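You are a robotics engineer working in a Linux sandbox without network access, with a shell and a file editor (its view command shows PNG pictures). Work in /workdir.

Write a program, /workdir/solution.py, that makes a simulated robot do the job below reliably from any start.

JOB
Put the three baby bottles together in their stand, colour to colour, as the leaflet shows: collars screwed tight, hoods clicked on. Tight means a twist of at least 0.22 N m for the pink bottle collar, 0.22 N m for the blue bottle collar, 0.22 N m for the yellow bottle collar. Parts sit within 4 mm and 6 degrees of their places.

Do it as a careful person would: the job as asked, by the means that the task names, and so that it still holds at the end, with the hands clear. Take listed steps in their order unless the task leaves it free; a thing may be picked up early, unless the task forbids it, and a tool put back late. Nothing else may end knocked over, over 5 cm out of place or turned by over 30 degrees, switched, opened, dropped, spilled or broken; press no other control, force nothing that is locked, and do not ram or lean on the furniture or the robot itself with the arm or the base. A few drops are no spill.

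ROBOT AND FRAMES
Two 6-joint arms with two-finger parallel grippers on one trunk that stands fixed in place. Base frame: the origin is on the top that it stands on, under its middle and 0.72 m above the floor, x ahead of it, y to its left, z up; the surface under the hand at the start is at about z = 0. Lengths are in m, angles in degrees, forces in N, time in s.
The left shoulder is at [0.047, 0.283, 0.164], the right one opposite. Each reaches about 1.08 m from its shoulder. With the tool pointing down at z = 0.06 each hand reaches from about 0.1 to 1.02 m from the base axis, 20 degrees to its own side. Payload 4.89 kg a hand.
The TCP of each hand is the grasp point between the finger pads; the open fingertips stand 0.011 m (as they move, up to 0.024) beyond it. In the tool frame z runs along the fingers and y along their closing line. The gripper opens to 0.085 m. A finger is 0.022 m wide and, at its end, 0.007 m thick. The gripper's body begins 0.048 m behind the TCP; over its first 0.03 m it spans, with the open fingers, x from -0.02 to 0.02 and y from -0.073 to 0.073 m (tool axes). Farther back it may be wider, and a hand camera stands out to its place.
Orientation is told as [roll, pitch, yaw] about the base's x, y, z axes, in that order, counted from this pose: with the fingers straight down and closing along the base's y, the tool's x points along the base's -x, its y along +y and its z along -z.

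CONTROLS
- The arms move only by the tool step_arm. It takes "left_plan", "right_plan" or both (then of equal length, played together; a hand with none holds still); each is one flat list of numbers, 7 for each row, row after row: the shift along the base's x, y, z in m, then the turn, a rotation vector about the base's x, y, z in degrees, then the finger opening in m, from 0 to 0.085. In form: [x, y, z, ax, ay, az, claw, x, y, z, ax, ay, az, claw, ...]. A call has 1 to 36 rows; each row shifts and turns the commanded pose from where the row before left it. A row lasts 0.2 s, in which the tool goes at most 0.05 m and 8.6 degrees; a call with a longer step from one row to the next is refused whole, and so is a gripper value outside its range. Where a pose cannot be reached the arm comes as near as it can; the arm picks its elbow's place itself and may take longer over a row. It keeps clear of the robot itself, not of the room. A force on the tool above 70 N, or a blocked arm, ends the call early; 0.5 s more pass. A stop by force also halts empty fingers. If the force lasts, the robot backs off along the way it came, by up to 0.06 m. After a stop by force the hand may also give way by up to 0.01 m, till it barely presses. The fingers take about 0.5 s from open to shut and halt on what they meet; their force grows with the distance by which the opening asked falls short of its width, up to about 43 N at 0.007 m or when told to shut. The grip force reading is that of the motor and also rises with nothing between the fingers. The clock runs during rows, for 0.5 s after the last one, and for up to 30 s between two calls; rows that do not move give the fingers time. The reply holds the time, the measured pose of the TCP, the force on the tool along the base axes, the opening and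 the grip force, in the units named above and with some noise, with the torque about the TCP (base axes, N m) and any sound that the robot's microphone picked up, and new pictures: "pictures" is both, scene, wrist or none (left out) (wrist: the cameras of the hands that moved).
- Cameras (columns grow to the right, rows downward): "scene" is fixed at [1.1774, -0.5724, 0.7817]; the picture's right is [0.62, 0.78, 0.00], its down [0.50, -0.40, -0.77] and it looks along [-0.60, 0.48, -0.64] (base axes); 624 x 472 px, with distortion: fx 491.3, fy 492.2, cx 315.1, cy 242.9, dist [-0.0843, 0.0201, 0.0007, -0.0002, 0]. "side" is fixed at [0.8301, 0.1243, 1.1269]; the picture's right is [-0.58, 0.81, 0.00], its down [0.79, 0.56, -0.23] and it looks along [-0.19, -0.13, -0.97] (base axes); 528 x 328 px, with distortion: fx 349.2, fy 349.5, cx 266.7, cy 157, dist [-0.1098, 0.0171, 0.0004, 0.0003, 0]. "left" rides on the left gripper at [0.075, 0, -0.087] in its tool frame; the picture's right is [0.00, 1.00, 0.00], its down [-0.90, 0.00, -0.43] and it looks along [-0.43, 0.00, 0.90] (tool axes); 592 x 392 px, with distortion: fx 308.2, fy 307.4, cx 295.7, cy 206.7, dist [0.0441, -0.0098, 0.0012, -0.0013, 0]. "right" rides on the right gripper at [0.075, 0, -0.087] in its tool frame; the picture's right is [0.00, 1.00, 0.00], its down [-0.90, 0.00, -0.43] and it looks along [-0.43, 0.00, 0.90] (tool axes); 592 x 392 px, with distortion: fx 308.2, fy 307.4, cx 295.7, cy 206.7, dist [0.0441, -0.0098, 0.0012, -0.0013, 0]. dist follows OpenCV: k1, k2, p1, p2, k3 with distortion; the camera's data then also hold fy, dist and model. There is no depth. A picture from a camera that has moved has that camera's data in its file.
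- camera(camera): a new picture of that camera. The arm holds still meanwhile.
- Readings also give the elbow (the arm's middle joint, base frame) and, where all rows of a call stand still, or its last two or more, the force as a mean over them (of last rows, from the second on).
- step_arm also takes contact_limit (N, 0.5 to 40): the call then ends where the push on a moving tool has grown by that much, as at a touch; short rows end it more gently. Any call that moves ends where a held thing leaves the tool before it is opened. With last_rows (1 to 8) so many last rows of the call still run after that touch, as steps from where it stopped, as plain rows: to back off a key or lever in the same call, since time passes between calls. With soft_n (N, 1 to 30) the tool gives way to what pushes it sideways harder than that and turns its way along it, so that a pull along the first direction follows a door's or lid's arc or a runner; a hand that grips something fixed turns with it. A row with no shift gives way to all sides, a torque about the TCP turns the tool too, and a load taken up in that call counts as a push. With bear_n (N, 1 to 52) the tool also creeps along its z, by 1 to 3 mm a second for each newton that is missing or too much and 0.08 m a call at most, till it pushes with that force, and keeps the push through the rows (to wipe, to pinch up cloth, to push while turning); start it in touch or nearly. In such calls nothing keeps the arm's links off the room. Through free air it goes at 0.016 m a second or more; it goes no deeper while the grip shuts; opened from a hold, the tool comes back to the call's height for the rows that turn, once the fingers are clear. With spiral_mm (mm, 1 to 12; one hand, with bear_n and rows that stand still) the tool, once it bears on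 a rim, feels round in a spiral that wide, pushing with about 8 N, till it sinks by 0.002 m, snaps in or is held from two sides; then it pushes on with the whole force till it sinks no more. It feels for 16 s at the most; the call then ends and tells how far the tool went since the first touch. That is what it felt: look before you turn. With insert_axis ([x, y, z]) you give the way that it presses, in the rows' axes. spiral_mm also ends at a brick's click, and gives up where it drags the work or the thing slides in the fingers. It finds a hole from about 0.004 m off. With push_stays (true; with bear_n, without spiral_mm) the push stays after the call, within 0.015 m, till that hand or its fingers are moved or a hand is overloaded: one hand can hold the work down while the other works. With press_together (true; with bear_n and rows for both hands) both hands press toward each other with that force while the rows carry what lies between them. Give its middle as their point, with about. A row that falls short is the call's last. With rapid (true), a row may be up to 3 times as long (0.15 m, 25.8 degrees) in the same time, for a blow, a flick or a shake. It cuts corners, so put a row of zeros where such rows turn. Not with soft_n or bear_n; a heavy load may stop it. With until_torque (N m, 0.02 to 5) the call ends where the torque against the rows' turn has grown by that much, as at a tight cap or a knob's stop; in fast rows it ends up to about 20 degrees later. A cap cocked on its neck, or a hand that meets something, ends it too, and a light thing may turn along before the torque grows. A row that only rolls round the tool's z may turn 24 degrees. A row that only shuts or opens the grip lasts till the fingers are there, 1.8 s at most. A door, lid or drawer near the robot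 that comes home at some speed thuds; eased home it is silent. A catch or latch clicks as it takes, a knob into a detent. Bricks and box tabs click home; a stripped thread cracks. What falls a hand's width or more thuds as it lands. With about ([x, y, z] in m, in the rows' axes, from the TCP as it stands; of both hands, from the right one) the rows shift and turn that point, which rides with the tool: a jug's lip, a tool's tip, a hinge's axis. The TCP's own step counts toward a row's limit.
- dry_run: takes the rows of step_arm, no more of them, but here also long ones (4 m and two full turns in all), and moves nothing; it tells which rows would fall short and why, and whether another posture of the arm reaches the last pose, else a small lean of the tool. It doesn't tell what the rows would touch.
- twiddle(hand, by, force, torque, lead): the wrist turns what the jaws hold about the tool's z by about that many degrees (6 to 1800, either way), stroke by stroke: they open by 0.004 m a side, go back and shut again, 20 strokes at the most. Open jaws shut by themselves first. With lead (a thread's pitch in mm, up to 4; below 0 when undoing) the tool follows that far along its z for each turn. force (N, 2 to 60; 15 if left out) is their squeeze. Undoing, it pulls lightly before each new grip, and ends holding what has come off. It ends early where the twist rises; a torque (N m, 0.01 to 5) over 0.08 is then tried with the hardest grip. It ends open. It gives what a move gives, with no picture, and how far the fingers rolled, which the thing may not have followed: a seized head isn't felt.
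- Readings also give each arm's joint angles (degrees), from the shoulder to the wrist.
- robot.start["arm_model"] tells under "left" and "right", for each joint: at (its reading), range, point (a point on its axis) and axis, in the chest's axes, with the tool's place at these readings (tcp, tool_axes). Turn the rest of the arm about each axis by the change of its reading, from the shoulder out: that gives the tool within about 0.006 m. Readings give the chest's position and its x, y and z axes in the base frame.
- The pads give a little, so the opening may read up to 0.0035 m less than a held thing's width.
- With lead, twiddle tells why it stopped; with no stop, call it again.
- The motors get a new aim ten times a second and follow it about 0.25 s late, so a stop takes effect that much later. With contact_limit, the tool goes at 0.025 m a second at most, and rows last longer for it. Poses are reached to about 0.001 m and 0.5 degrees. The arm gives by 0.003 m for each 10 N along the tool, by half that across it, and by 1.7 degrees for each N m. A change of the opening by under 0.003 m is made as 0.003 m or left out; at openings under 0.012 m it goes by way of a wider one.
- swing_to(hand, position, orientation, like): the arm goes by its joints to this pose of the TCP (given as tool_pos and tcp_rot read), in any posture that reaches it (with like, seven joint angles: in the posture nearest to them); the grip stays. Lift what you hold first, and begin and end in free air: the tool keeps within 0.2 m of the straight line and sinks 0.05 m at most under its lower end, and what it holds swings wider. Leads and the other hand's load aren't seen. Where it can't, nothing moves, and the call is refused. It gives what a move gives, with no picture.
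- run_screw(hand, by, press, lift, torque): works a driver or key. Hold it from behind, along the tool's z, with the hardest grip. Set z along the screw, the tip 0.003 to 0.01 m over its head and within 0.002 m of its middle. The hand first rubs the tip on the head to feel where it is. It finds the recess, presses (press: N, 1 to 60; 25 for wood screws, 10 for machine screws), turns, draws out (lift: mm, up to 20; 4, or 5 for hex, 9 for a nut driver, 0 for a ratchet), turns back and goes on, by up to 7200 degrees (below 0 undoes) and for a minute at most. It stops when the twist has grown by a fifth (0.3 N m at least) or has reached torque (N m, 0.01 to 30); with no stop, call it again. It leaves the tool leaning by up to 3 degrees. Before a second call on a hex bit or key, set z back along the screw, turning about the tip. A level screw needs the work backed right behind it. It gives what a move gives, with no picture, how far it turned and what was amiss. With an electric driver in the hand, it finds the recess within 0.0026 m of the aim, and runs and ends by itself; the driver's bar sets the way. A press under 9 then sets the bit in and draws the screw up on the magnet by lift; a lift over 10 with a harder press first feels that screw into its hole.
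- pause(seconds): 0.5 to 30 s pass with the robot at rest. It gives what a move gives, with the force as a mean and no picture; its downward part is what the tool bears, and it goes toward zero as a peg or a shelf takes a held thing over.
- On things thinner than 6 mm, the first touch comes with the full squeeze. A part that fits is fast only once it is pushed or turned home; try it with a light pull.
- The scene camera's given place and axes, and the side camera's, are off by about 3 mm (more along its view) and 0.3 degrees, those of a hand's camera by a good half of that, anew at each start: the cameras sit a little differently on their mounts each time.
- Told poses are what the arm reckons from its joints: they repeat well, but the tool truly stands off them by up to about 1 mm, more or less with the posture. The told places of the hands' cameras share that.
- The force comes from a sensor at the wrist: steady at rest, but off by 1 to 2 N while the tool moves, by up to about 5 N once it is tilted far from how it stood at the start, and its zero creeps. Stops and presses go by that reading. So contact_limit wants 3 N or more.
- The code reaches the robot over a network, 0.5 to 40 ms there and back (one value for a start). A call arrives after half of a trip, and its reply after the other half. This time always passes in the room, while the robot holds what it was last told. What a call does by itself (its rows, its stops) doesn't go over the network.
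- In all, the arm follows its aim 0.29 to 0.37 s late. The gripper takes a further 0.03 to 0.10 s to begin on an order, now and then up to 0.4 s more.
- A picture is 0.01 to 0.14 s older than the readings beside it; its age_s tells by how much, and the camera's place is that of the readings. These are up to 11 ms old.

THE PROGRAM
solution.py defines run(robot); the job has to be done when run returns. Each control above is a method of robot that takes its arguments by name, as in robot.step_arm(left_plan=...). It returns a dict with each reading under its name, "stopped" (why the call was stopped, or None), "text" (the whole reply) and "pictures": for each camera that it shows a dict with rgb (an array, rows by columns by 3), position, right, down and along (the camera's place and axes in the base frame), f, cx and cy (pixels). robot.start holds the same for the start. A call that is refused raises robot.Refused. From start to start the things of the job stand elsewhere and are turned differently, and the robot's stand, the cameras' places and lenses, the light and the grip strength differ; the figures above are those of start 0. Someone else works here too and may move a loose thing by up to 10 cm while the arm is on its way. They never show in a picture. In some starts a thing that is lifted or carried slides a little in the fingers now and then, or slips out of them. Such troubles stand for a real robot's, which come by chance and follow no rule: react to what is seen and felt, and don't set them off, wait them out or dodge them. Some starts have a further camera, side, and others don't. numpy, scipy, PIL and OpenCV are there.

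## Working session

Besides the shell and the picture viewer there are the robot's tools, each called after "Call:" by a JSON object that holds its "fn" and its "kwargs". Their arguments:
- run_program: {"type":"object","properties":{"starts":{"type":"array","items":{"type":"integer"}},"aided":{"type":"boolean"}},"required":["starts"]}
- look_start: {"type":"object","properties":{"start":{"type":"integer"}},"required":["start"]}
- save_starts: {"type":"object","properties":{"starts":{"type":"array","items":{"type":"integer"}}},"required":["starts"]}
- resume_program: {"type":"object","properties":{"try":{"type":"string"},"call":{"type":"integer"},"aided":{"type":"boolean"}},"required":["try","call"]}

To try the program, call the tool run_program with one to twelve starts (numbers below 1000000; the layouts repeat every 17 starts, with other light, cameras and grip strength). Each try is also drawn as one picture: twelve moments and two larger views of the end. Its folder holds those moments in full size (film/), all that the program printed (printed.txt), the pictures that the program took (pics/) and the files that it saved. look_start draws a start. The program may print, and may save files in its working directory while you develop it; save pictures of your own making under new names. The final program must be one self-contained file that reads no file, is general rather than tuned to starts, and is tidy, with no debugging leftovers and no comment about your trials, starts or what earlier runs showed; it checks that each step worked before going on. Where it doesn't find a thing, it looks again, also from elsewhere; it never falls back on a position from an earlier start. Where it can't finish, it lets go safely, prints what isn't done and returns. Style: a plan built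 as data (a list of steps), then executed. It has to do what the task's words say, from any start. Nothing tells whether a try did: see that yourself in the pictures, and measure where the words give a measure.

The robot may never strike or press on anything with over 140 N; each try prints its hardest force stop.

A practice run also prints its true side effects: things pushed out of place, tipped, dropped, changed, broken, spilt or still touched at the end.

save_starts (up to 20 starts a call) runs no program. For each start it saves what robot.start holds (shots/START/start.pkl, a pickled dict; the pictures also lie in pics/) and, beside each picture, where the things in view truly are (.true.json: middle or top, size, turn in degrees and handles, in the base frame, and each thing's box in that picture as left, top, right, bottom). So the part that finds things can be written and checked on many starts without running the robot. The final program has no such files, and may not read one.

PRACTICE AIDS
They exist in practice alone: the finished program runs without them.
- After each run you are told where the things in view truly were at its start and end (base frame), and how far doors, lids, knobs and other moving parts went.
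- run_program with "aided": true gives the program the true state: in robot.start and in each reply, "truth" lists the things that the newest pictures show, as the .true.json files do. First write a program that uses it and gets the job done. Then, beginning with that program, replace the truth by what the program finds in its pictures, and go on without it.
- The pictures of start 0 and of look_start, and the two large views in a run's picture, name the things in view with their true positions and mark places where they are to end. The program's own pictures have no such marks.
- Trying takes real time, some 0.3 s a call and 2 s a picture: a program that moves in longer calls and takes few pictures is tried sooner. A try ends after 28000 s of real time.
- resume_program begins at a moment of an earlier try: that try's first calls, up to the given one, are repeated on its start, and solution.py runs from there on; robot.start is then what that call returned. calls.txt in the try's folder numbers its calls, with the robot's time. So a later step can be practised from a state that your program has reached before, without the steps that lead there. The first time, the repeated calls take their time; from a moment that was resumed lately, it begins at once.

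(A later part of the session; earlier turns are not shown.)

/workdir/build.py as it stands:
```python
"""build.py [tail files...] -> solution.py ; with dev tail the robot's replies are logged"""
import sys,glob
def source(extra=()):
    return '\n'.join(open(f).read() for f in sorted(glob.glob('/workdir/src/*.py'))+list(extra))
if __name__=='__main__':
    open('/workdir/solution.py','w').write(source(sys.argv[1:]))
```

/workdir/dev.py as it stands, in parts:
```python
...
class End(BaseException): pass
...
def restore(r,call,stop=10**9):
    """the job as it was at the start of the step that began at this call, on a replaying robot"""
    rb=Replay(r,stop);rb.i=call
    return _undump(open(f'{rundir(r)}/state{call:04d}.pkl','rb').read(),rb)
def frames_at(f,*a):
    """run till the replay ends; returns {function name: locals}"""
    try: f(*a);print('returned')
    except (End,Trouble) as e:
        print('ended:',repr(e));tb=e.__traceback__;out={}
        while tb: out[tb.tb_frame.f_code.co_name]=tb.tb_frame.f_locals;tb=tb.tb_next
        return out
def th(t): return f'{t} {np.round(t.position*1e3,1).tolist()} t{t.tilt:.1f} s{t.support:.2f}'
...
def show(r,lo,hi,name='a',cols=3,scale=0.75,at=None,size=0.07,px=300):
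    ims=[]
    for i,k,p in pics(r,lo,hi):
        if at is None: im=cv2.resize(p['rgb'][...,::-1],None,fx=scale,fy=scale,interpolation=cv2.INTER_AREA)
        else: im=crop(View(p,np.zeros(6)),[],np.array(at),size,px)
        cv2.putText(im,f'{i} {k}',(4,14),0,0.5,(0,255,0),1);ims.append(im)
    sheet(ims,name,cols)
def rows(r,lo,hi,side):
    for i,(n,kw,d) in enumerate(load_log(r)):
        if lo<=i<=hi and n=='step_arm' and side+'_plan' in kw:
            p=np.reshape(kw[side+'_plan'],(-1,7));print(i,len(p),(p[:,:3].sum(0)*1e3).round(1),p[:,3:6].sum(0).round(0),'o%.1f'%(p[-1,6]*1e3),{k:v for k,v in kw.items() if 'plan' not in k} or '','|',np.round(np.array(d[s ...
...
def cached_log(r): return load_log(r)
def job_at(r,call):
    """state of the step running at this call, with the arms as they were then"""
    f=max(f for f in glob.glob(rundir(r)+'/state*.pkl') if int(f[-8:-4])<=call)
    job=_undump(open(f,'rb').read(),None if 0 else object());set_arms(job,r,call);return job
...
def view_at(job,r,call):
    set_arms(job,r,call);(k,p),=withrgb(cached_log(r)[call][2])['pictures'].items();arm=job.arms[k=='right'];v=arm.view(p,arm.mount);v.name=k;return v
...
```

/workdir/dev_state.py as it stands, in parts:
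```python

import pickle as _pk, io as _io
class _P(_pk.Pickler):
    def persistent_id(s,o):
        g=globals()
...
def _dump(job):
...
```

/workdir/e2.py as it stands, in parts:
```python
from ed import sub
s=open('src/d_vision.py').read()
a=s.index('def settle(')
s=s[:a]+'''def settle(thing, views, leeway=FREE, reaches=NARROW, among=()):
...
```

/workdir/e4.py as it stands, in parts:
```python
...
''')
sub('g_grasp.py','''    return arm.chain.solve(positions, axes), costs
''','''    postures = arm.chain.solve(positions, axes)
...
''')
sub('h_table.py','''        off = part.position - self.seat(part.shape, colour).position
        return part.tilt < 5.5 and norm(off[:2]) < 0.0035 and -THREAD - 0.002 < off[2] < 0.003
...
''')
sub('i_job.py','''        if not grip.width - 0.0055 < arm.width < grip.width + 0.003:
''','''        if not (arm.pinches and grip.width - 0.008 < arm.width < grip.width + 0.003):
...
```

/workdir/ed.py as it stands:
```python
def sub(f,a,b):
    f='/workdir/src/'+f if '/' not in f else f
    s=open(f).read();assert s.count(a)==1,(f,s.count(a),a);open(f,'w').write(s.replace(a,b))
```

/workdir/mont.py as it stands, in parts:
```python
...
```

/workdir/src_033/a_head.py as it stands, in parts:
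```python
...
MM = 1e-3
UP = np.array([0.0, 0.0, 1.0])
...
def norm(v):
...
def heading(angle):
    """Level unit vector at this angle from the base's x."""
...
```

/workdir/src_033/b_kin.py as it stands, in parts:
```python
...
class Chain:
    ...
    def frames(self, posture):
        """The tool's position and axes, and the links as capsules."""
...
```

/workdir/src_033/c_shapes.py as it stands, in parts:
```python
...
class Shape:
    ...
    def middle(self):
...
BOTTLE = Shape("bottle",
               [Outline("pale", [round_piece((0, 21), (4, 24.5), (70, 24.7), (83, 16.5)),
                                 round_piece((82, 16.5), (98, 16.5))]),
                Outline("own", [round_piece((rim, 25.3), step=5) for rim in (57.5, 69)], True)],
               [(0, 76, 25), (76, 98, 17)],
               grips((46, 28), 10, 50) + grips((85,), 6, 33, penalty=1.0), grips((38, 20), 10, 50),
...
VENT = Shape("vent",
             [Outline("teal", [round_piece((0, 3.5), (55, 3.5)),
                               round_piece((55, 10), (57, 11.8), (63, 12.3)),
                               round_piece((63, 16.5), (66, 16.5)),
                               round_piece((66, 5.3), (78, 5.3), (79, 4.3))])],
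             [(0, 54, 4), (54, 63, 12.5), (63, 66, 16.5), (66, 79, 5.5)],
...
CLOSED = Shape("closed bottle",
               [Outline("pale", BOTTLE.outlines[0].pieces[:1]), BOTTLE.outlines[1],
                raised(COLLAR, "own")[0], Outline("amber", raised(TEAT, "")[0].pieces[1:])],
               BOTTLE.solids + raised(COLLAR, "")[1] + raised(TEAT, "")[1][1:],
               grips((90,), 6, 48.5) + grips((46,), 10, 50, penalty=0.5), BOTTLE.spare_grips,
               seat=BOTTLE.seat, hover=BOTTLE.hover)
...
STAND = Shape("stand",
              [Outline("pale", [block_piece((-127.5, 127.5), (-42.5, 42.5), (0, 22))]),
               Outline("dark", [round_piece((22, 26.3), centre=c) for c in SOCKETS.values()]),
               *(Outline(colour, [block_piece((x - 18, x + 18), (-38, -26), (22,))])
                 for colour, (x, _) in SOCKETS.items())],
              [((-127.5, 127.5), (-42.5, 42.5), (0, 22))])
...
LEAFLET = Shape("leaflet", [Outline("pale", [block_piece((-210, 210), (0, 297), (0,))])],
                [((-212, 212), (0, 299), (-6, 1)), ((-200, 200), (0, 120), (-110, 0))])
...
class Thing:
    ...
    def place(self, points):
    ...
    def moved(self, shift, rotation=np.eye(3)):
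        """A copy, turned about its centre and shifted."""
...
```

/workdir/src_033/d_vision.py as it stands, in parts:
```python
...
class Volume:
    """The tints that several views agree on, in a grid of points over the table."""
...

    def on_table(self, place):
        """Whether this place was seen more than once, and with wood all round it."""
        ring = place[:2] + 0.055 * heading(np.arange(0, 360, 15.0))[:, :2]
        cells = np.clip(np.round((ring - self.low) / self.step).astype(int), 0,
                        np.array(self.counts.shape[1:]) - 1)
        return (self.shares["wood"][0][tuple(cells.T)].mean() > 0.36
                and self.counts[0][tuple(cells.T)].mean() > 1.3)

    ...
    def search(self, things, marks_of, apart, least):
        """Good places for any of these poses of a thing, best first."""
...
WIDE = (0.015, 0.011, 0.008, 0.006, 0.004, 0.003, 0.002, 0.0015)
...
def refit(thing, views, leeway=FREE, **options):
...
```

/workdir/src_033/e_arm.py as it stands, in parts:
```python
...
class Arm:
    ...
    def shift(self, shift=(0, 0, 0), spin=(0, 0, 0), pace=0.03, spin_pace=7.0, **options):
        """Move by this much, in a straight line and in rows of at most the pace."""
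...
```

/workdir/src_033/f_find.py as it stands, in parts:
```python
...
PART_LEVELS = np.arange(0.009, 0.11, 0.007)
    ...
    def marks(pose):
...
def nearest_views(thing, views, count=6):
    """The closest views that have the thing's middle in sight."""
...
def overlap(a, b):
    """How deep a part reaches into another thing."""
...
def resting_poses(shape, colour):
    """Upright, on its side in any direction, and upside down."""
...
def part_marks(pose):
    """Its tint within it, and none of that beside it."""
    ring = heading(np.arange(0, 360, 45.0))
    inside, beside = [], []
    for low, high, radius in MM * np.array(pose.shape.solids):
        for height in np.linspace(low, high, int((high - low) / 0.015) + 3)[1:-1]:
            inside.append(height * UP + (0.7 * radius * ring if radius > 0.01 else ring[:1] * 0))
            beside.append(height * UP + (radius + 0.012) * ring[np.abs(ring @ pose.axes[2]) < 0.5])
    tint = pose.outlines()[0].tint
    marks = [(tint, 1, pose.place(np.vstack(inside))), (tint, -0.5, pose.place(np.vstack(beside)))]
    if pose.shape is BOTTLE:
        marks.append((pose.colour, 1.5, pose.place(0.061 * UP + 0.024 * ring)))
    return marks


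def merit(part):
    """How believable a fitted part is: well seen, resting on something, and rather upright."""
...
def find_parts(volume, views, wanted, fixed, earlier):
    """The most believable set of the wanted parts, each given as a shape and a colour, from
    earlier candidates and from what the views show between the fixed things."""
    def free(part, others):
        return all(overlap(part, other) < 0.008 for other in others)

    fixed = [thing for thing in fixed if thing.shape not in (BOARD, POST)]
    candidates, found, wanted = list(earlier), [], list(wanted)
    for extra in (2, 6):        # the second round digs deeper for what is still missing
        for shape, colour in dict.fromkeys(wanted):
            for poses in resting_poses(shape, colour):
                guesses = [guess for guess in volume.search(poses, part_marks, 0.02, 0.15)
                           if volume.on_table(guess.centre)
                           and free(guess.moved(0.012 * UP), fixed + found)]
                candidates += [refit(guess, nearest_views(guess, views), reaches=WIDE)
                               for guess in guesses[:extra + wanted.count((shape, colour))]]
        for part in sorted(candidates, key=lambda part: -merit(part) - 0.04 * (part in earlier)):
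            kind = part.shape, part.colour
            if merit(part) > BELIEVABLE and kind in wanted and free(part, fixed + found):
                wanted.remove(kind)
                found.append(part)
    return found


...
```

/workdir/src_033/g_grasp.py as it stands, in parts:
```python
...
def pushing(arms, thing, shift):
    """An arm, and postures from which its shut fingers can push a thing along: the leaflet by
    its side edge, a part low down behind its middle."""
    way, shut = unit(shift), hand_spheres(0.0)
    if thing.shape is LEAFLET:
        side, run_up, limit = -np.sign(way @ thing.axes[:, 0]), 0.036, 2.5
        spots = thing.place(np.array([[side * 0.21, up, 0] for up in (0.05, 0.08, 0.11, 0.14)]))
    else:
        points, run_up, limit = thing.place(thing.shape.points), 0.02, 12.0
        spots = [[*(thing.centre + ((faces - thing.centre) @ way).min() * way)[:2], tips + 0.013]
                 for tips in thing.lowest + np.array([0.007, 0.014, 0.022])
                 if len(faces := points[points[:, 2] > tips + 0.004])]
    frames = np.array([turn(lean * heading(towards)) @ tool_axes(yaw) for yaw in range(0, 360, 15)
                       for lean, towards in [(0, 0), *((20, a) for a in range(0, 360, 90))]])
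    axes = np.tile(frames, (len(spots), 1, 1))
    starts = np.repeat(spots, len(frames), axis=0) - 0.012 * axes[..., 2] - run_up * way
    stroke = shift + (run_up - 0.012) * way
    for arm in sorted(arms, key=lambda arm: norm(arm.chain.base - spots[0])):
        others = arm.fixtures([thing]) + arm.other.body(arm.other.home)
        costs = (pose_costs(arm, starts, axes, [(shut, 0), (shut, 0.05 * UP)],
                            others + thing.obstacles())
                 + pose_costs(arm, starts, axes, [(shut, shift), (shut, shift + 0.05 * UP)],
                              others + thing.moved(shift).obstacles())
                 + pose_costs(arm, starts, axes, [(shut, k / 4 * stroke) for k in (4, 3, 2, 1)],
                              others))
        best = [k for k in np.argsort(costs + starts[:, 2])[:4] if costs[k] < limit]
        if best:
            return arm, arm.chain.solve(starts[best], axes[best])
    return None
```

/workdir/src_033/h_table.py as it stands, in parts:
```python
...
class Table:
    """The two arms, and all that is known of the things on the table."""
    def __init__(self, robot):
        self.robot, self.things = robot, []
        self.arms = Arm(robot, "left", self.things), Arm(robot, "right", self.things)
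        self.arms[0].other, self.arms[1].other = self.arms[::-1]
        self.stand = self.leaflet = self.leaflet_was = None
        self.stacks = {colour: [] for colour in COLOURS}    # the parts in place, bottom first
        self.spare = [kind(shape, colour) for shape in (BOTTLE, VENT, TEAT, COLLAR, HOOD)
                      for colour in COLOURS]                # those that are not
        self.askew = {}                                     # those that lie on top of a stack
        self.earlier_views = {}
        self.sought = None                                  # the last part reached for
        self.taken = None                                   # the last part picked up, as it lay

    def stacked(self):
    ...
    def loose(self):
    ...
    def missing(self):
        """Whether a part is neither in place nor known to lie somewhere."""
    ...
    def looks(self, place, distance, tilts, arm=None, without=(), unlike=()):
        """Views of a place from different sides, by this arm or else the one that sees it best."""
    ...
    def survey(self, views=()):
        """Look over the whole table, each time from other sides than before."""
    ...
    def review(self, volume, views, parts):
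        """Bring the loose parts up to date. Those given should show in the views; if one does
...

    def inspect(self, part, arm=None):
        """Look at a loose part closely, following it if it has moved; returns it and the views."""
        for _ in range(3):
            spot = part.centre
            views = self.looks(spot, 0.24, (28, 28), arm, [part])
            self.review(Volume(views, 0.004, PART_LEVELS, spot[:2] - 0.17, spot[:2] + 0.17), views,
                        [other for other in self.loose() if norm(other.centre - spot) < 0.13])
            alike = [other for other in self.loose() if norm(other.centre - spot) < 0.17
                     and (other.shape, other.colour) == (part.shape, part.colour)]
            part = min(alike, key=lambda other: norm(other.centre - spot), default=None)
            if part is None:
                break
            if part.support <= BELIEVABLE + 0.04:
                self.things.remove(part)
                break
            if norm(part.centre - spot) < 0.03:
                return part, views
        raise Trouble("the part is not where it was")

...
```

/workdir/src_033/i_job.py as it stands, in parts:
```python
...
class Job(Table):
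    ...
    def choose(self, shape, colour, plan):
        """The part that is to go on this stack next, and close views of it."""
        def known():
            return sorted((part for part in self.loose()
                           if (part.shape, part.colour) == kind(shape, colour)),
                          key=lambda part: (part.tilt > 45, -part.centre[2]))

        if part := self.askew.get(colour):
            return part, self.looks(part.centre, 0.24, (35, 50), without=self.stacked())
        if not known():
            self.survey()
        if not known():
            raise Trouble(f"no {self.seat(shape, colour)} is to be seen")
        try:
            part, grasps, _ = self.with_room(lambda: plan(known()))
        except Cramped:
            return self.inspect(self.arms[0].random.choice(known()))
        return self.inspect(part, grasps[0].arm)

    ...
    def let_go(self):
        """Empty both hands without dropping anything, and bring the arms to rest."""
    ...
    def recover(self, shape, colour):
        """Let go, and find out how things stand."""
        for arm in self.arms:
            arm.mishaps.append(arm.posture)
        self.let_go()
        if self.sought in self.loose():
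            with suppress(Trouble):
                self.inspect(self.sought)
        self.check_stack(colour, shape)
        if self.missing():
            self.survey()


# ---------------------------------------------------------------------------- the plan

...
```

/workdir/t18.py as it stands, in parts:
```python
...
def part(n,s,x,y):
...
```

```bash
cd /workdir && diff -r src src_033 && echo same && cat > t50.py <<'E'
from dev import *
r='033_start114'
job=job_at(r,552)
print([th(t) for t in job.things if t.shape.grips or t.shape in (STAND,LEAFLET)])
print(job.spare and [(s.name,c) for s,c in job.spare])
views=[view_at(job,r,c) for c in (535,537,539)]
spot=np.array([0.485,0.041,0.03])
vol=Volume(views,0.004,PART_LEVELS,spot[:2]-0.25,spot[:2]+0.25)
for poses in resting_poses(CLOSED,'yellow'):
    for g in vol.search(poses,part_marks,0.02,0.15)[:5]:
        f=refit(g,nearest_views(g,views),reaches=WIDE)
        print(th(g),np.round(g.centre,3),vol.on_table(g.centre),'->',th(f),round(merit(f),2))
show(r,535,539,cols=3,scale=0.8)
E
python3 t50.py 2>&1 | cut -c1-900
```

```text
same
['leaflet [305.6, -8.0, 5.1] t58.3 s0.67', 'stand [474.6, -20.8, 0.0] t0.2 s0.80', 'pink bottle [467.6, -105.9, 5.1] t0.1 s0.77', 'vent [468.1, -105.5, 39.0] t0.1 s0.80', 'teat [468.6, -105.2, 106.0] t0.0 s0.68', 'blue closed bottle [468.5, -20.4, 5.0] t0.0 s0.54', 'pink collar [541.6, -15.3, 0.7] t1.7 s0.84', 'pink hood [510.3, 155.9, 11.4] t3.3 s0.82', 'blue hood [468.1, 244.5, 10.4] t0.9 s0.79', 'yellow hood [393.3, 295.5, 11.6] t3.7 s0.72']
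[('collar', 'pink'), ('hood', 'pink'), ('hood', 'blue'), ('hood', 'yellow'), ('closed bottle', 'yellow')]
yellow closed bottle [299.0, 131.0, 5.0] t0.0 s0.45 [0.299 0.131 0.072] False -> yellow closed bottle [301.1, 141.2, 14.1] t9.1 s0.03 0.03
yellow closed bottle [295.0, -9.0, 5.0] t0.0 s0.42 [ 0.295 -0.009  0.072] False -> yellow closed bottle [284.7, 5.2, 8.5] t16.0 s0.02 0.02
yellow closed bottle [291.0, -57.0, 5.0] t0.0 s0.41 [ 0.291 -0.057  0.072] False -> yellow closed bottle [273.2, -69.3, 0.1] t16.8 s0.03 -0.01
yellow closed bottle [291.0, 31.0, 5.0] t0.0 s0.39 [0.291 0.031 0.072] False -> yellow closed bottle [287.2, 22.9, 7.3] t10.6 s0.03 0.03
yellow closed bottle [335.0, 35.0, 5.0] t0.0 s0.38 [0.335 0.035 0.072] False -> yellow closed bottle [350.0, 44.1, 9.6] t7.5 s0.04 0.04
yellow closed bottle [284.0, -39.6, 30.3] t90.0 s0.68 [0.291 0.027 0.03 ] False -> yellow closed bottle [297.3, -41.6, 43.3] t95.5 s0.06 0.03
yellow closed bottle [315.7, 186.7, 30.3] t90.0 s0.67 [0.295 0.123 0.03 ] False -> yellow closed bottle [310.5, 182.8, 30.3] t84.8 s0.07 0.05
yellow closed bottle [290.0, -58.4, 30.3] t90.0 s0.65 [ 0.283 -0.125  0.03 ] False -> yellow closed bottle [300.1, -60.4, 48.2] t93.5 s0.10 0.05
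yellow closed bottle [280.0, -115.6, 30.3] t90.0 s0.65 [ 0.287 -0.049  0.03 ] False -> yellow closed bottle [292.3, -118.5, 44.4] t88.8 s0.03 -0.04
yellow closed bottle [280.0, -22.4, 30.3] t90.0 s0.65 [ 0.287 -0.089  0.03 ] False -> yellow closed bottle [280.9, -31.1, 14.9] t81.2 s0.04 -0.07
yellow closed bottle [319.0, 139.0, 139.0] t180.0 s0.48 [0.319 0.139 0.072] False -> yellow closed bottle [322.6, 141.9, 134.8] t175.9 s0.07 0.04
yellow closed bottle [307.0, -61.0, 139.0] t180.0 s0.46 [ 0.307 -0.061  0.072] False -> yellow closed bottle [304.8, -69.2, 122.8] t176.2 s0.05 -0.13
yellow closed bottle [267.0, -5.0, 139.0] t180.0 s0.46 [ 0.267 -0.005  0.072] False -> yellow closed bottle [251.2, -19.3, 133.9] t166.2 s0.04 0.0
yellow closed bottle [311.0, -9.0, 139.0] t180.0 s0.45 [ 0.311 -0.009  0.072] False -> yellow closed bottle [328.1, -10.4, 133.2] t170.7 s0.09 0.05
yellow closed bottle [307.0, -33.0, 139.0] t180.0 s0.45 [ 0.307 -0.033  0.072] False -> yellow closed bottle [315.5, -31.9, 138.9] t178.3 s0.06 0.02
```

View /workdir/v/a.png

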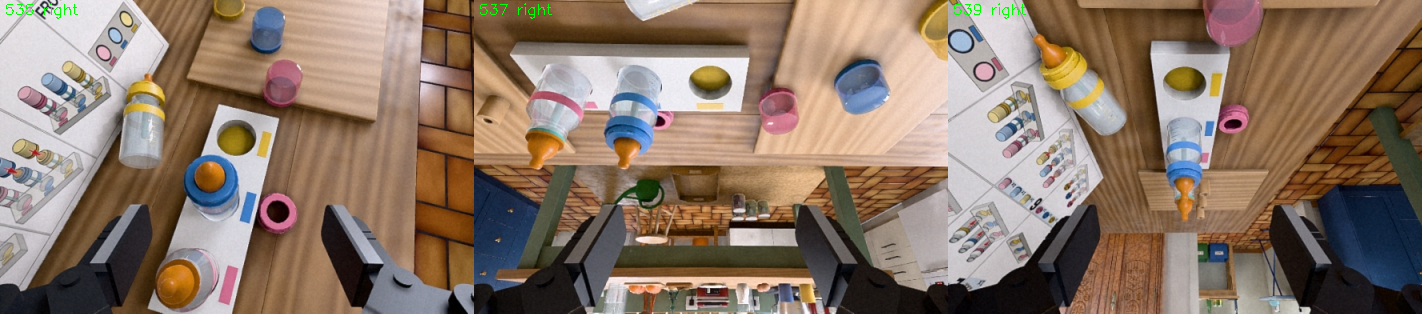

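```bash
cd /workdir && python3 - <<'E'
from ed import sub
sub('f_find.py','''    """Its tint within it, and none of that beside it."""
    ring = heading(np.arange(0, 360, 45.0))
    inside, beside = [], []
    for low, high, radius in MM * np.array(pose.shape.solids):
''','''    """Its tint within it, and none of that beside it; a bottle has rings of its colour, too."""
    ring = heading(np.arange(0, 360, 45.0))
    inside, beside = [], []
    for low, high, radius in MM * np.array((BOTTLE if pose.shape is CLOSED else pose.shape).solids):
''')
sub('f_find.py','''    marks = [(tint, 1, pose.place(np.vstack(inside))), (tint, -0.5, pose.place(np.vstack(beside)))]
    if pose.shape is BOTTLE:
        marks.append((pose.colour, 1.5, pose.place(0.061 * UP + 0.024 * ring)))
    return marks
''','''    return [(tint, 1, pose.place(np.vstack(inside))), (tint, -0.5, pose.place(np.vstack(beside))),
            *((pose.colour, 1.5, pose.place(height * UP + 0.024 * ring))
              for height in {BOTTLE: [0.061], CLOSED: [0.061, 0.096]}.get(pose.shape, []))]
''')
E
cat > t50.py <<'E'
from dev import *
r='033_start114'
job=job_at(r,552)
views=[view_at(job,r,c) for c in (535,537,539)]
spot=np.array([0.485,0.041,0.03])
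vol=Volume(views,0.004,PART_LEVELS,spot[:2]-0.25,spot[:2]+0.25)
def ot(self,place):
    ring = place[:2] + 0.055 * heading(np.arange(0, 360, 15.0))[:, :2]
    cells = np.clip(np.round((ring - self.low) / self.step).astype(int), 0, np.array(self.counts.shape[1:]) - 1)
    return round(float(self.shares["wood"][0][tuple(cells.T)].mean()),2), round(float(self.counts[0][tuple(cells.T)].mean()),2)
for poses in resting_poses(CLOSED,'yellow'):
    for g in vol.search(poses,part_marks,0.02,0.15)[:4]:
        f=refit(g,nearest_views(g,views),reaches=WIDE)
        print(th(g),np.round(g.centre,3),ot(vol,g.centre),[round(overlap(g.moved(0.012*UP),t),3) for t in (job.leaflet,job.stand)],'->',th(f),round(merit(f),2))
print([t for t in cached_log(r)[539][2]['truth'] if 'yellow' in t['name']])
E
python3 t50.py 2>&1 | cut -c1-900
```

```text
yellow closed bottle [451.0, 39.0, 5.0] t0.0 s0.82 [0.451 0.039 0.072] (0.26, 3.0) [np.float64(-0.04), np.float64(0.006)] -> yellow closed bottle [455.2, 26.8, 14.6] t14.1 s0.05 0.05
yellow closed bottle [363.0, 59.0, 5.0] t0.0 s0.81 [0.363 0.059 0.072] (0.32, 2.38) [np.float64(-0.036), np.float64(-0.04)] -> yellow closed bottle [348.3, 43.3, 6.8] t10.3 s0.06 0.06
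yellow closed bottle [451.0, 87.0, 5.0] t0.0 s0.76 [0.451 0.087 0.072] (0.37, 3.0) [np.float64(-0.04), np.float64(0.006)] -> yellow closed bottle [457.3, 84.1, -4.7] t3.7 s0.08 0.04
yellow closed bottle [363.0, 35.0, 5.0] t0.0 s0.74 [0.363 0.035 0.072] (0.35, 2.38) [np.float64(-0.038), np.float64(-0.04)] -> yellow closed bottle [362.6, 9.8, 16.0] t20.7 s0.08 0.08
yellow closed bottle [367.7, 3.3, 30.3] t90.0 s1.86 [0.347 0.067 0.03 ] (0.37, 2.29) [np.float64(-0.016), np.float64(-0.04)] -> yellow closed bottle [363.7, -1.8, 25.2] t91.1 s0.57 0.55
yellow closed bottle [274.2, 160.8, 30.3] t90.0 s1.52 [0.319 0.111 0.03 ] (0.24, 1.25) [np.float64(0.029), np.float64(-0.04)] -> yellow closed bottle [276.0, 164.6, 29.0] t92.4 s0.06 0.04
yellow closed bottle [494.0, -11.6, 30.3] t90.0 s1.49 [0.487 0.055 0.03 ] (0.25, 3.0) [np.float64(-0.04), np.float64(0.006)] -> yellow closed bottle [490.6, -9.5, 35.7] t91.5 s0.08 0.06
yellow closed bottle [288.0, -27.6, 30.3] t90.0 s1.16 [0.295 0.039 0.03 ] (0.03, 1.21) [np.float64(0.021), np.float64(-0.04)] -> yellow closed bottle [300.8, -22.7, 47.6] t101.4 s0.07 0.05
yellow closed bottle [351.0, 87.0, 139.0] t180.0 s1.09 [0.351 0.087 0.072] (0.43, 2.29) [np.float64(-0.035), np.float64(-0.04)] -> yellow closed bottle [354.4, 99.3, 134.3] t169.3 s0.10 0.06
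yellow closed bottle [459.0, 63.0, 139.0] t180.0 s0.86 [0.459 0.063 0.072] (0.33, 3.0) [np.float64(-0.04), np.float64(0.005)] -> yellow closed bottle [471.8, 73.7, 124.7] t172.2 s0.09 -0.03
yellow closed bottle [403.0, 235.0, 139.0] t180.0 s0.81 [0.403 0.235 0.072] (0.49, 1.58) [np.float64(-0.04), np.float64(-0.04)] -> yellow closed bottle [425.9, 247.8, 127.3] t159.1 s0.06 0.02
yellow closed bottle [487.0, 63.0, 139.0] t180.0 s0.80 [0.487 0.063 0.072] (0.37, 3.0) [np.float64(-0.04), np.float64(0.005)] -> yellow closed bottle [476.3, 84.6, 127.9] t163.4 s0.07 0.03
[{'name': 'yellow feeding bottle', 'centre': [0.348, 0.045, 0.025], 'size': [0.05, 0.05, 0.098], 'yaw': 18.0, 'tilt': 91, 'foot_top_z': [-0.011, 0.06]}, {'name': 'yellow bottle collar', 'centre': [0.333, 0.091, 0.024], 'size': [0.049, 0.049, 0.019], 'yaw': -159.0, 'tilt': 91, 'foot_top_z': [-0.005, 0.053]}, {'name': 'yellow bottle hood', 'centre': [0.394, 0.294, 0.031], 'size': [0.05, 0.05, 0.042], 'yaw': -104.0, 'tilt': 0, 'foot_top_z': [0.01, 0.052]}]
```

```bash
cd /workdir && python3 - <<'E'
from ed import sub
sub('d_vision.py','''    def on_table(self, place):
        """Whether this place was seen more than once, and with wood all round it."""
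''','''    def on_table(self, place, wood):
        """Whether this place was seen more than once, and with this share of wood round it."""
''')
sub('d_vision.py','''tuple(cells.T)].mean() > 0.36''','''tuple(cells.T)].mean() > wood''')
sub('f_find.py','''    for extra in (2, 6):        # the second round digs deeper for what is still missing
''','''    for extra, wood in ((2, 0.36), (6, 0.2)):   # the second round digs deeper for what is missing
''')
sub('f_find.py','''volume.on_table(guess.centre)''','''volume.on_table(guess.centre, wood)''')
sub('h_table.py','''    def inspect(self, part, arm=None):
        """Look at a loose part closely, following it if it has moved; returns it and the views."""
        for _ in range(3):
            spot = part.centre
            views = self.looks(spot, 0.24, (28, 28), arm, [part])
            self.review(Volume(views, 0.004, PART_LEVELS, spot[:2] - 0.17, spot[:2] + 0.17), views,
                        [other for other in self.loose() if norm(other.centre - spot) < 0.13])
''','''    def review_near(self, spot, reach, views):
        self.review(Volume(views, 0.004, PART_LEVELS, spot[:2] - reach, spot[:2] + reach), views,
                    [part for part in self.loose() if norm(part.centre - spot) < 0.13])

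    def search(self):
        """Look for missing parts: where one was last lost, round the stand, and then all over."""
        for place in (*self.losses[-1:], self.stand.centre):
            if self.missing():
                spot = np.append(place[:2], 0.04)
                with suppress(Trouble):
                    before = self.earlier_views.setdefault(tuple(spot.round(1)), [])
                    before += self.looks(spot, 0.34, (15, 35, 35), None, self.stacked(), before[-3:])
                    self.review_near(spot, 0.28, before[-3:])
        if self.missing():
            self.survey()

    def inspect(self, part, arm=None):
        """Look at a loose part closely, following it if it has moved; returns it and the views."""
        for _ in range(3):
            spot = part.centre
            views = self.looks(spot, 0.24, (28, 28), arm, [part])
            self.review_near(spot, 0.17, views)
''')
sub('h_table.py','''        self.earlier_views = {}
''','''        self.earlier_views = {}
        self.losses = []                                    # where parts have left the hands
''')
sub('i_job.py','''        if not known():
            self.survey()
''','''        if not known():
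            self.search()
''')
sub('i_job.py','''            arm.mishaps.append(arm.posture)
        self.let_go()
''','''            arm.mishaps.append(arm.posture)
            self.losses += [arm.position] if arm.held else []
        self.let_go()
''')
sub('i_job.py','''        if self.missing():
            self.survey()


''','''        self.search()


''')
E
cat > t51.py <<'E'
from dev import *
r='033_start114'
for lo,hi in ((179,190),(208,220),(237,250),(266,280)):
    for s in ('left','right'): rows(r,lo,hi,s)
    print()
E
grep -n "" runs/033_start114/trace.txt | sed -n 20,62p | cut -c1-220; cat dev_trace.py | head -60
```

```text
20:      fit refit_load 2 pink bottle [469.7, -107.3, 52.6] t1.5 s0.72 d[0.5, -0.7, 0.9]
21:      fit refit_load 2 pink bottle [469.7, -107.3, 52.6] t1.5 s0.73 d[0.5, -0.7, 0.9]
22:      fit follow_stand 2 stand [473.6, -20.5, -0.1] t0.1 s0.80 d[-0.3, 0.1, -0.1]
23:[54] > lower right pink bottle
24:    = True 0.0
25:      fit follow_stand 2 stand [473.8, -20.6, -0.1] t0.1 s0.77 d[0.1, -0.1, -0.1]
26:      fit deliver 2 pink bottle [467.2, -105.5, 4.8] t0.0 s0.77 d[-0.6, 0.1, -0.2]
27:      fit deliver 2 pink bottle [467.2, -105.5, 4.8] t0.0 s0.77 d[-0.6, 0.1, -0.2]
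28:      fit deliver 2 pink bottle [465.6, -105.6, 4.8] t1.2 s0.77 d[-1.1, 0.1, -0.2]
29:      fit deliver 2 pink bottle [466.3, -105.7, 4.8] t0.7 s0.77 d[-0.9, 0.0, -0.2]
30:[60] > put bottle blue
31:[60] > inspect blue bottle right
32:    = blue bottle [437.0, -423.0, 11.0] t0.8 s0.80
33:[64] > grasp blue bottle
34:      fit approach 1 blue bottle [435.2, -423.9, 11.1] t1.2 s0.81 d[-0.9, -0.4, 0.1]
35:      fit approach 3 blue bottle [436.1, -422.5, 11.1] t0.0 s0.79 d[-0.4, 0.1, 0.1]
36:      fit approach 3 blue bottle [436.1, -422.5, 11.1] t0.0 s0.79 d[-0.4, 0.1, 0.1]
37:      fit approach 3 blue bottle [436.2, -423.2, 11.1] t0.6 s0.80 d[-0.4, -0.0, 0.1]
38:      fit approach 3 blue bottle [436.3, -423.3, 11.1] t0.7 s0.80 d[-0.4, -0.1, 0.1]
39:    = ('right', 0.0483, 'slant', 0, 'h46 cost0.2', 'blue bottle [436.1, -422.5, 11.1] t0.0 s0.79')
40:[71] > align right blue
41:      fit refit_load 2 blue bottle [468.0, -20.7, 50.1] t0.3 s0.70 d[-0.1, 0.0, -1.1]
42:      fit refit_load 2 blue bottle [468.0, -20.7, 50.1] t0.3 s0.70 d[-0.1, 0.1, -1.1]
43:      fit refit_load 2 blue bottle [468.6, -22.0, 50.2] t1.4 s0.68 d[0.1, -0.4, -0.9]
44:      fit refit_load 2 blue bottle [468.6, -22.0, 50.2] t1.4 s0.68 d[0.1, -0.4, -0.9]
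45:      fit follow_stand 2 stand [473.7, -20.2, -0.1] t0.1 s0.83 d[-0.1, 0.5, -0.1]
46:[75] > lower right blue bottle
47:    = True 0.7
48:      fit follow_stand 2 stand [473.8, -20.5, -0.1] t0.2 s0.82 d[0.1, -0.2, -0.1]
49:      fit deliver 2 blue bottle [468.4, -20.5, 5.1] t0.0 s0.79 d[0.6, -0.1, 0.1]
50:      fit deliver 2 blue bottle [468.4, -20.5, 5.1] t0.0 s0.79 d[0.6, -0.1, 0.1]
51:      fit deliver 2 blue bottle [469.1, -21.0, 5.1] t0.6 s0.79 d[0.8, -0.3, 0.1]
52:      fit deliver 2 blue bottle [469.1, -21.0, 5.1] t0.6 s0.80 d[0.8, -0.3, 0.1]
53:[81] > put bottle yellow
54:[81] > inspect yellow bottle right
55:    = yellow bottle [387.6, -309.0, 11.0] t0.6 s0.78
56:[85] > grasp yellow bottle
57:      fit approach 1 yellow bottle [385.9, -308.8, 10.9] t1.2 s0.74 d[-0.6, -0.2, -0.1]
58:      fit approach 3 yellow bottle [387.5, -308.4, 11.0] t0.0 s0.77 d[-0.1, 0.1, 0.1]
59:      fit approach 3 yellow bottle [387.5, -308.4, 11.0] t0.0 s0.77 d[-0.1, 0.1, 0.1]
60:      fit approach 3 yellow bottle [386.9, -309.1, 11.1] t0.7 s0.78 d[-0.2, -0.1, 0.1]
61:      fit approach 3 yellow bottle [387.0, -309.1, 11.1] t0.7 s0.77 d[-0.2, -0.1, 0.1]
62:    = ('right', 0.05, 'slant', 0, 'h46 cost0.2', 'yellow bottle [387.5, -308.4, 11.0] t0.0 s0.77')

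import time as _time
_T=[];_DEPTH=[0]
def _say(*a): _T.append(' '.join(str(x) for x in a));open('trace.txt','a').write(_T[-1]+'\n')
def _wrap(cls,name,show=None):
    f=cls.__dict__[name];static=isinstance(f,staticmethod);f=f.__func__ if static else f
    def g(*a,**k):
        _say(f'[{len(_CALLS[0].calls)-1}] > {name}',*[x.side if isinstance(x,Arm) else x.name if isinstance(x,Shape) else x for x in a[0 if static else 1:] if isinstance(x,(str,Thing,Arm,Shape))])
        if name in ('put','screw','tighten','press') and _DEPTH[0]==0: open(f'state{len(_CALLS[0].calls)-1:04d}.pkl','wb').write(_dump(a[0]))
        _DEPTH[0]+=1
        try: r=f(*a,**k)
        except Trouble as e: _say(f'[{len(_CALLS[0].calls)-1}] !! {name}',e);raise
        finally: _DEPTH[0]-=1
        if show: _say('    =',show(r,*a))
        return r
    g.__name__=name;setattr(cls,name,staticmethod(g) if static else g);return g
def _th(t): return f'{t} {np.round(t.position*1e3,1).tolist()} t{t.tilt:.1f} s{t.support:.2f}'
_CALLS=[None]
for _n in ('survey',): _wrap(Table,_n,lambda r,s,*a:'; '.join(_th(t) for t in s.things))
_wrap(Table,'inspect',lambda r,*a:_th(r[0]));_wrap(Table,'push',lambda r,s,*a:a[-1].round(3));_wrap(Table,'push_free');_wrap(Table,'refit_leaflet',lambda r,s,*a:_th(s.leaflet))
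_wrap(Table,'check_stack',lambda r,s,c,*a:([str(t) for t in s.stacks[c]],[_th(t) for t in s.askew.values()]))
_wrap(Job,'grasp',lambda r,s,g,p,*a:(r.side,round(r.width,4),'slant',round(angle_between(g[0].held.axis,-UP)),'h%.0f cost%.1f'%(g[0].grip.height*1e3,g[0].cost),_th(p)))
for _n in ('meet','align','set_down','let_go','recover'): _wrap(Job,_n)
_wrap(Job,'lower',lambda r,arm,goal:'%s %.1f'%(r,(arm.load().position-goal.position)[2]*1e3));_wrap(Job,'twist',lambda r,*a:r)
_new={getattr(Job,_n):_wrap(Job,_n) for _n in ('put','screw','tighten','press')}
PLAN=[s._replace(action=_new[s.action]) for s in PLAN]
_fit=fit
def fit(guesses,*a,**k):
    r=_fit(guesses,*a,**k)
    import sys
    fr=sys._getframe(1)
    while fr.f_code.co_name in ('refit','settle'): fr=fr.f_back
    if fr.f_code.co_name in ('approach','align','deliver','screw','refit_load','refit_stacked','follow_stand','check_stack','get_bearings'): _say('      fit',fr.f_code.co_name,len(a[1]),' | '.join(_th(t)+f' d{np.round((t.centre-g.centre)*1e3,1).tolist()}' for t,g in zip(r,guesses)))
    return r
_run0=run
def run(robot):
    _CALLS[0]=robot;t=_time.process_time();_run0(robot);_say('cpu',_time.process_time()-t)
```

```bash
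cd /workdir && grep -v "fit " runs/033_start114/trace.txt | sed -n 30,75p | cut -c1-200; python3 t51.py | cut -c1-200
```

```text
[102] > inspect vent right
    = vent [564.1, -174.2, 1.3] t0.7 s0.90
[106] > grasp vent
    = ('right', 0.0109, 'slant', 0, 'h67 cost2.5', 'vent [563.5, -174.9, 1.2] t0.0 s0.90')
[113] > align right pink
[117] > lower right vent
    = True 1.4
[123] > put vent blue
[123] > inspect vent right
    = vent [564.2, -206.3, 13.6] t78.5 s0.81
[127] > grasp vent
    = ('right', 0.0109, 'slant', 60, 'h67 cost4.6', 'vent [564.1, -206.4, 13.3] t78.5 s0.81')
[133] !! put the right hand was stopped: stopped in row 5 (right hand): the held thing left the tool; the commanded pose is now the measured one
[133] > recover vent blue
[133] > let_go
[138] > check_stack blue vent
    = (['blue bottle'], [])
[144] > survey
    = leaflet [305.6, -8.0, 5.1] t58.3 s0.67; stand [473.8, -20.7, 0.0] t0.2 s0.72; board [509.0, -306.2, -0.4] t0.1 s0.68; board [509.4, 266.1, -0.2] t0.1 s0.56; post [516.0, -306.0, 10.0] t0.0 s1.17
[157] > put vent yellow
[157] > inspect vent right
    = vent [562.5, -210.4, 14.2] t78.8 s0.83
[162] > grasp vent
    = ('right', 0.0109, 'slant', 70, 'h67 cost6.0', 'vent [562.2, -210.3, 13.8] t78.8 s0.82')
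[169] > align right yellow
[173] > lower right vent
    = True 0.6
[179] > put vent blue
[180] > inspect vent
    = vent [415.4, -174.5, 3.4] t77.8 s0.76
[185] > push_free vent
[185] > push vent right
    = [0.04 0.   0.  ]
[191] > inspect vent
    = vent [417.4, -170.2, 3.7] t78.6 s0.76
[200] !! put there is no room for the hands
[200] > recover vent blue
[200] > let_go
[202] > check_stack blue vent
    = (['blue bottle'], [])
[208] > put vent blue
[209] > inspect vent
    = vent [417.3, -170.2, 4.7] t79.5 s0.74
[214] > push_free vent
[214] > push vent right
    = [0.04 0.   0.  ]
179 16 [-110.1  310.4  255.6] [ 27.  56. 105.] o85.0  | [332.2 473.6 455.9] F [ 0.7 -0.2 -0.1] T [ 0.04  0.09 -0.02] w85.3 0.1  
180 14 [-191.9 -339.7  306.3] [-36. -66.  27.] o29.0  | [ 323.  -330.   455.9] F [-0.8 -0.2 -0.7] T [ 0.03 -0.11  0.  ] w29.2 0.1  
181 11 [ 114.2  131.6 -301.1] [ 10. -20.  69.] o85.0  | [ 437.  -198.4  154.5] F [0.3 0.2 1.1] T [-0.07  0.06 -0.01] w85.3 0.1  
183 13 [46.1 12.3  0.3] [-1.  6. 90.] o85.0  | [ 483.  -186.1  154.7] F [-1.2 -0.6 -1.7] T [ 0.13 -0.09 -0.08] w85.3 0.0  
185 21 [-160.5 -143.9  300.9] [ -33.   -1. -157.] o85.0  | [ 322.8 -329.6  455.9] F [-0.4  0.5 -0.4] T [-0.08 -0.06 -0.01] w85.3 0.1  
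186 2 [0. 0. 0.] [0. 0. 0.] o0.0  | [ 322.9 -329.9  456.2] F [-0.8 -0.2 -0.8] T [ 0.02 -0.11 -0.01] w0.0 37.0  
187 13 [ 129.1  160.3 -409.9] [14. 18. 84.] o0.0  | [ 452.  -169.3   46.4] F [-0.6 -1.  -0.9] T [ 0.15 -0.04 -0.05] w0.0 37.3  
188 13 [48.  0.  0.] [0. 0. 0.] o0.0 {'contact_limit': 15} | [ 491.1 -169.8   49.7] F [ 1.  -0.7  5.5] T [ 0.25  0.05 -0.06] w0.0 36.1 stopped in row 12 (right hand): the force on the tool change 
189 3 [-20.   0.   0.] [0. 0. 0.] o0.0  | [ 470.3 -169.7   47.4] F [-0.8 -1.8  2.2] T [ 0.2   0.1  -0.05] w0.0 36.7  
190 5 [20.6 -0.2 56.3] [0. 0. 0.] o0.0  | [ 490.2 -170.2  102.6] F [-1.5 -0.3 -2.7] T [ 0.05 -0.1  -0.05] w0.0 37.0  

209 18 [-171.7 -405.9  221.2] [49. 13. 85.] o85.0  | [ 323.  -330.2  455.5] F [-1.   0.   0.2] T [ 0.03 -0.13 -0.02] w85.3 0.1  
210 11 [ 100.6  153.6 -300.9] [  1. -20.  25.] o85.0  | [ 423.1 -176.7  154.2] F [-1.3  0.7  1. ] T [-0.07 -0.11 -0.04] w85.3 0.0  
212 13 [ 41.7 -23.6   0.4] [ 4.  7. 90.] o85.0  | [ 465.4 -200.6  154.6] F [-0.5 -0.6 -0.6] T [ 0.11 -0.04 -0.07] w85.3 0.2  
214 16 [-142.9 -129.4  301. ] [ -23.   15. -113.] o85.0  | [ 322.  -329.8  456.4] F [-0.6  0.7  0. ] T [-0.07 -0.09 -0.01] w85.3 0.1  
215 2 [0. 0. 0.] [0. 0. 0.] o0.0  | [ 322.3 -329.8  456.2] F [-0.8  0.7 -0.4] T [-0.07 -0.11 -0.01] w0.0 37.2  
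216 13 [ 132.7  162.3 -409.9] [14. 18. 84.] o0.0  | [ 454.5 -167.6   46.9] F [-0.6 -0.7 -1. ] T [ 0.13 -0.01 -0.04] w0.0 37.8  
217 13 [49.  0.  0.] [0. 0. 0.] o0.0 {'contact_limit': 15} | [ 499.6 -167.8   49.8] F [-1.4  0.2  0.1] T [ 0.05 -0.02 -0.02] w0.0 36.9 stopped in row 13 (right hand): the force on the tool change 
218 3 [-20.   0.   0.] [0. 0. 0.] o0.0  | [ 479.5 -167.4   49.5] F [-0.9 -0.9 -1.3] T [ 0.18 -0.04 -0.06] w0.0 37.3  
219 4 [21.1 -0.2 56.2] [0. 0. 0.] o0.0  | [ 500.7 -167.8  105.4] F [-1.4 -1.1 -1.6] T [ 0.18 -0.11 -0.09] w0.0 36.7  
220 12 [-178.2 -162.2  350.2] [-15. -18. -84.] o0.0  | [ 322.1 -329.7  455.3] F [-1.  -0.2 -0.3] T [ 0.04 -0.13  0.01] w0.0 36.9  

238 18 [-172.2 -405.3  221. ] [49. 13. 86.] o85.0  | [ 322.6 -330.   455.4] F [-1.3  0.3 -0.2] T [ 0.   -0.18  0.02] w85.3 0.1  
239 11 [ 103.7  148.1 -300.6] [  4. -20.  40.] o85.0  | [ 426.1 -182.5  155. ] F [-1.9  0.   0.6] T [ 0.01 -0.2  -0.05] w85.3 0.0  
241 13 [ 46.2 -11.7  -0.2] [ 2.  7. 90.] o85.0  | [ 473.1 -194.1  154.8] F [-2.2 -0.5 -0.8] T [ 0.1  -0.26 -0.14] w85.3 0.0  
243 18 [-150.6 -135.9  300.8] [ -27.   10. -128.] o85.0  | [ 321.5 -329.7  455.4] F [-0.5  0.3 -0.2] T [-0.01 -0.08  0.  ] w85.3 0.0  
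244 2 [0. 0. 0.] [0. 0. 0.] o0.0  | [ 321.7 -329.7  455.3] F [-0.9  0.4 -0.4] T [-0.03 -0.13  0.  ] w0.0 35.0  
245 13 [ 132.4  164.3 -408.5] [15. 18. 84.] o0.0  | [ 454.6 -166.1   46.6] F [-1.9 -0.2 -0.9] T [ 0.05 -0.21 -0.01] w0.0 34.9  
246 13 [48.  0.  0.] [0. 0. 0.] o0.0 {'contact_limit': 15} | [ 502.1 -165.2   49.7] F [-4.3 -0.3  7.2] T [ 0.12 -0.05 -0.03] w0.0 35.8  
247 3 [-20.   0.   0.] [0. 0. 0.] o0.0  | [ 483.7 -165.2   48.6] F [-0.9  0.5  4.5] T [ 0.09 -0.2   0.01] w0.0 34.7  
248 5 [20.2  0.  56.5] [0. 0. 0.] o0.0  | [ 502.2 -165.9  103.3] F [-1.1 -0.6 -2.2] T [ 0.09 -0.06 -0.05] w0.0 35.3  
249 12 [-179.7 -164.1  352.3] [-14. -18. -84.] o0.0  | [ 322.2 -329.3  455.7] F [-0.7  0.7 -0.9] T [-0.05 -0.12 -0.02] w0.0 34.8  
250 12 [ 140.7  155.2 -300.6] [  1. -20.  25.] o85.0  | [ 463.2 -174.6  154.8] F [-1.8  0.9  1.3] T [-0.13 -0.17 -0.08] w85.3 0.0  

267 18 [-172.4 -405.7  221.2] [49. 13. 85.] o85.0  | [ 321.9 -329.8  455. ] F [-1.6 -0.2 -0.4] T [ 0.08 -0.23  0.  ] w85.3 0.1  
268 11 [ 100.4  150.4 -299.9] [  4. -20.  40.] o85.0  | [ 421.7 -179.7  155.1] F [-1.4  0.3  1.6] T [-0.07 -0.11 -0.06] w85.3 0.0  
270 13 [ 46.6 -12.    0. ] [ 2.  7. 90.] o85.0  | [ 468.8 -191.5  155.8] F [-1.7 -0.1  0.6] T [-0.02 -0.24 -0.1 ] w85.3 0.1  
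272 18 [-146.3 -138.5  299.8] [ -27.   10. -128.] o85.0  | [ 322.  -330.5  455.3] F [-1.3 -0.5 -0.1] T [ 0.11 -0.2   0.01] w85.3 0.0  
273 2 [0. 0. 0.] [0. 0. 0.] o0.0  | [ 322.2 -330.5  455.1] F [-1.4 -0.5  0.1] T [ 0.12 -0.21  0.  ] w0.0 34.8  
274 22 [ 123.5  164.  -408.8] [ 18. -28. 157.] o0.0  | [ 445.6 -166.4   46.6] F [-1.1 -0.5  0.2] T [ 0.07 -0.11 -0.07] w0.0 34.5  
275 13 [48.  0.  0.] [0. 0. 0.] o0.0 {'contact_limit': 15} | [ 494.2 -166.1   46.7] F [-1.3 -0.3  0.2] T [ 0.05 -0.14 -0.09] w0.0 35.5  
276 3 [-20.   0.   0.] [0. 0. 0.] o0.0  | [ 474.3 -165.8   46.6] F [-1.  -0.9 -0.1] T [ 0.15 -0.1  -0.07] w0.0 34.7  
277 4 [  0.  -20.6  56.3] [0. 0. 0.] o0.0  | [ 474.2 -186.7  102.7] F [-1.3 -0.4  0.6] T [ 0.03 -0.13 -0.11] w0.0 34.7  
278 21 [-151.7 -143.3  352.9] [ -18.   28. -157.] o0.0  | [ 321.1 -330.3  455.2] F [-1.4 -0.6 -0.2] T [ 0.12 -0.2  -0.01] w0.0 34.2  
279 12 [ 137.8  159.2 -300.3] [  1. -20.  25.] o85.0  | [ 459.9 -171.6  155.6] F [-1.   0.1  1.4] T [-0.02 -0.06  0.  ] w85.3 0.1  
```

```bash
cd /workdir && python3 - <<'E'
from ed import sub
sub('g_grasp.py','''    its side edge, a part low down behind its middle."""
''','''    its side edge, a part low down behind its middle. Trailing fingers would ride over a part."""
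''')
sub('g_grasp.py','''    stroke = shift + (run_up - 0.012) * way
''','''    stroke = shift + (run_up - 0.012) * way
    penalty = (starts[:, 2] if thing.shape is LEAFLET else 250 * starts[:, 2]
               + 4 * (axes[..., 2] @ way < -0.1) + arms[0].random.random(len(axes)))
''')
sub('g_grasp.py','''        best = [k for k in np.argsort(costs + starts[:, 2])[:4] if costs[k] < limit]
''','''        best = [k for k in np.argsort(costs + penalty) if costs[k] < limit][:4]
''')
E
cat > t52.py <<'E'
from dev import *
r='033_start114'
job=restore(r,179)
import types
def fake(self,thing,arm,postures,shift):
    p,a,_=arm.chain.frames(postures)
    print(th(thing),arm.side,shift.round(3),p.round(3),a[...,2].round(2));raise End('push')
Table.push=fake
frames_at(job.put,VENT,'blue')
E
python3 t52.py; grep -n "spare\|40, 28" src/c_shapes.py; grep -v "fit " runs/033_start105/trace.txt | grep -n -B8 -A3 "!!" | cut -c1-220 | head -60
```

```text
vent [415.4, -174.5, 3.4] t77.8 s0.76 right [0.04 0.   0.  ] [[ 0.448 -0.174  0.046]
 [ 0.448 -0.174  0.046]
 [ 0.448 -0.174  0.046]
 [ 0.448 -0.174  0.046]] [[ 0.    0.34 -0.94]
 [ 0.    0.34 -0.94]
 [ 0.    0.34 -0.94]
 [ 0.    0.34 -0.94]]
ended: End('push')
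26:    spare_grips: tuple = ()     # with which it can only be fetched or held
46:    """In mm: heights on the part (of the pads' lowest point; for spare grips, of their middle),
67:             grips((67.2,), 6, 11), grips((40, 28, 16), 3, 7), lies_at=79, seat=0.039, hover=0.115)
103:               grips((90,), 6, 48.5) + grips((46,), 10, 50, penalty=0.5), BOTTLE.spare_grips,
44-    = ('left', 0.0106, 'slant', 45, 'h67 cost4.1', 'vent [512.5, -281.9, 13.2] t79.0 s0.86')
45-[146] > align left blue
46-[150] > lower left vent
47-    = True 0.3
48-[156] > put vent yellow
49-[156] > inspect vent right
50-    = vent [555.4, -392.1, 16.9] t90.3 s0.79
51-[161] > grasp vent
52:[166] !! grasp the fingers did not shut on the vent as they should
53:[166] !! put the fingers did not shut on the vent as they should
54-[166] > recover vent yellow
55-[166] > let_go
56-[171] > inspect vent
--
163-[541] > put hood blue
164-[541] > inspect blue hood left
165-    = blue hood [433.5, 308.6, 10.3] t0.8 s0.65
166-[545] > grasp blue hood
167-    = ('left', 0.0469, 'slant', 0, 'h12 cost1.4', 'blue hood [433.5, 308.7, 8.7] t0.0 s0.63')
168-[552] > align left blue
169-[556] > lower left blue hood
170-    = True -0.1
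171:[561] !! put the blue hood does not sit right
172-[561] > recover hood blue
173-[561] > let_go
174-[565] > check_stack blue hood
175-    = (['blue closed bottle', 'blue hood'], [])
176-[571] > put hood yellow
177-[571] > inspect yellow hood right
178-    = yellow hood [383.7, 397.9, 5.9] t12.1 s0.62
179-[575] > grasp yellow hood
180:[577] !! grasp the yellow hood has been moved
181:[577] !! put the yellow hood has been moved
182-[577] > recover hood yellow
183-[577] > let_go
184-[580] > inspect yellow hood
```

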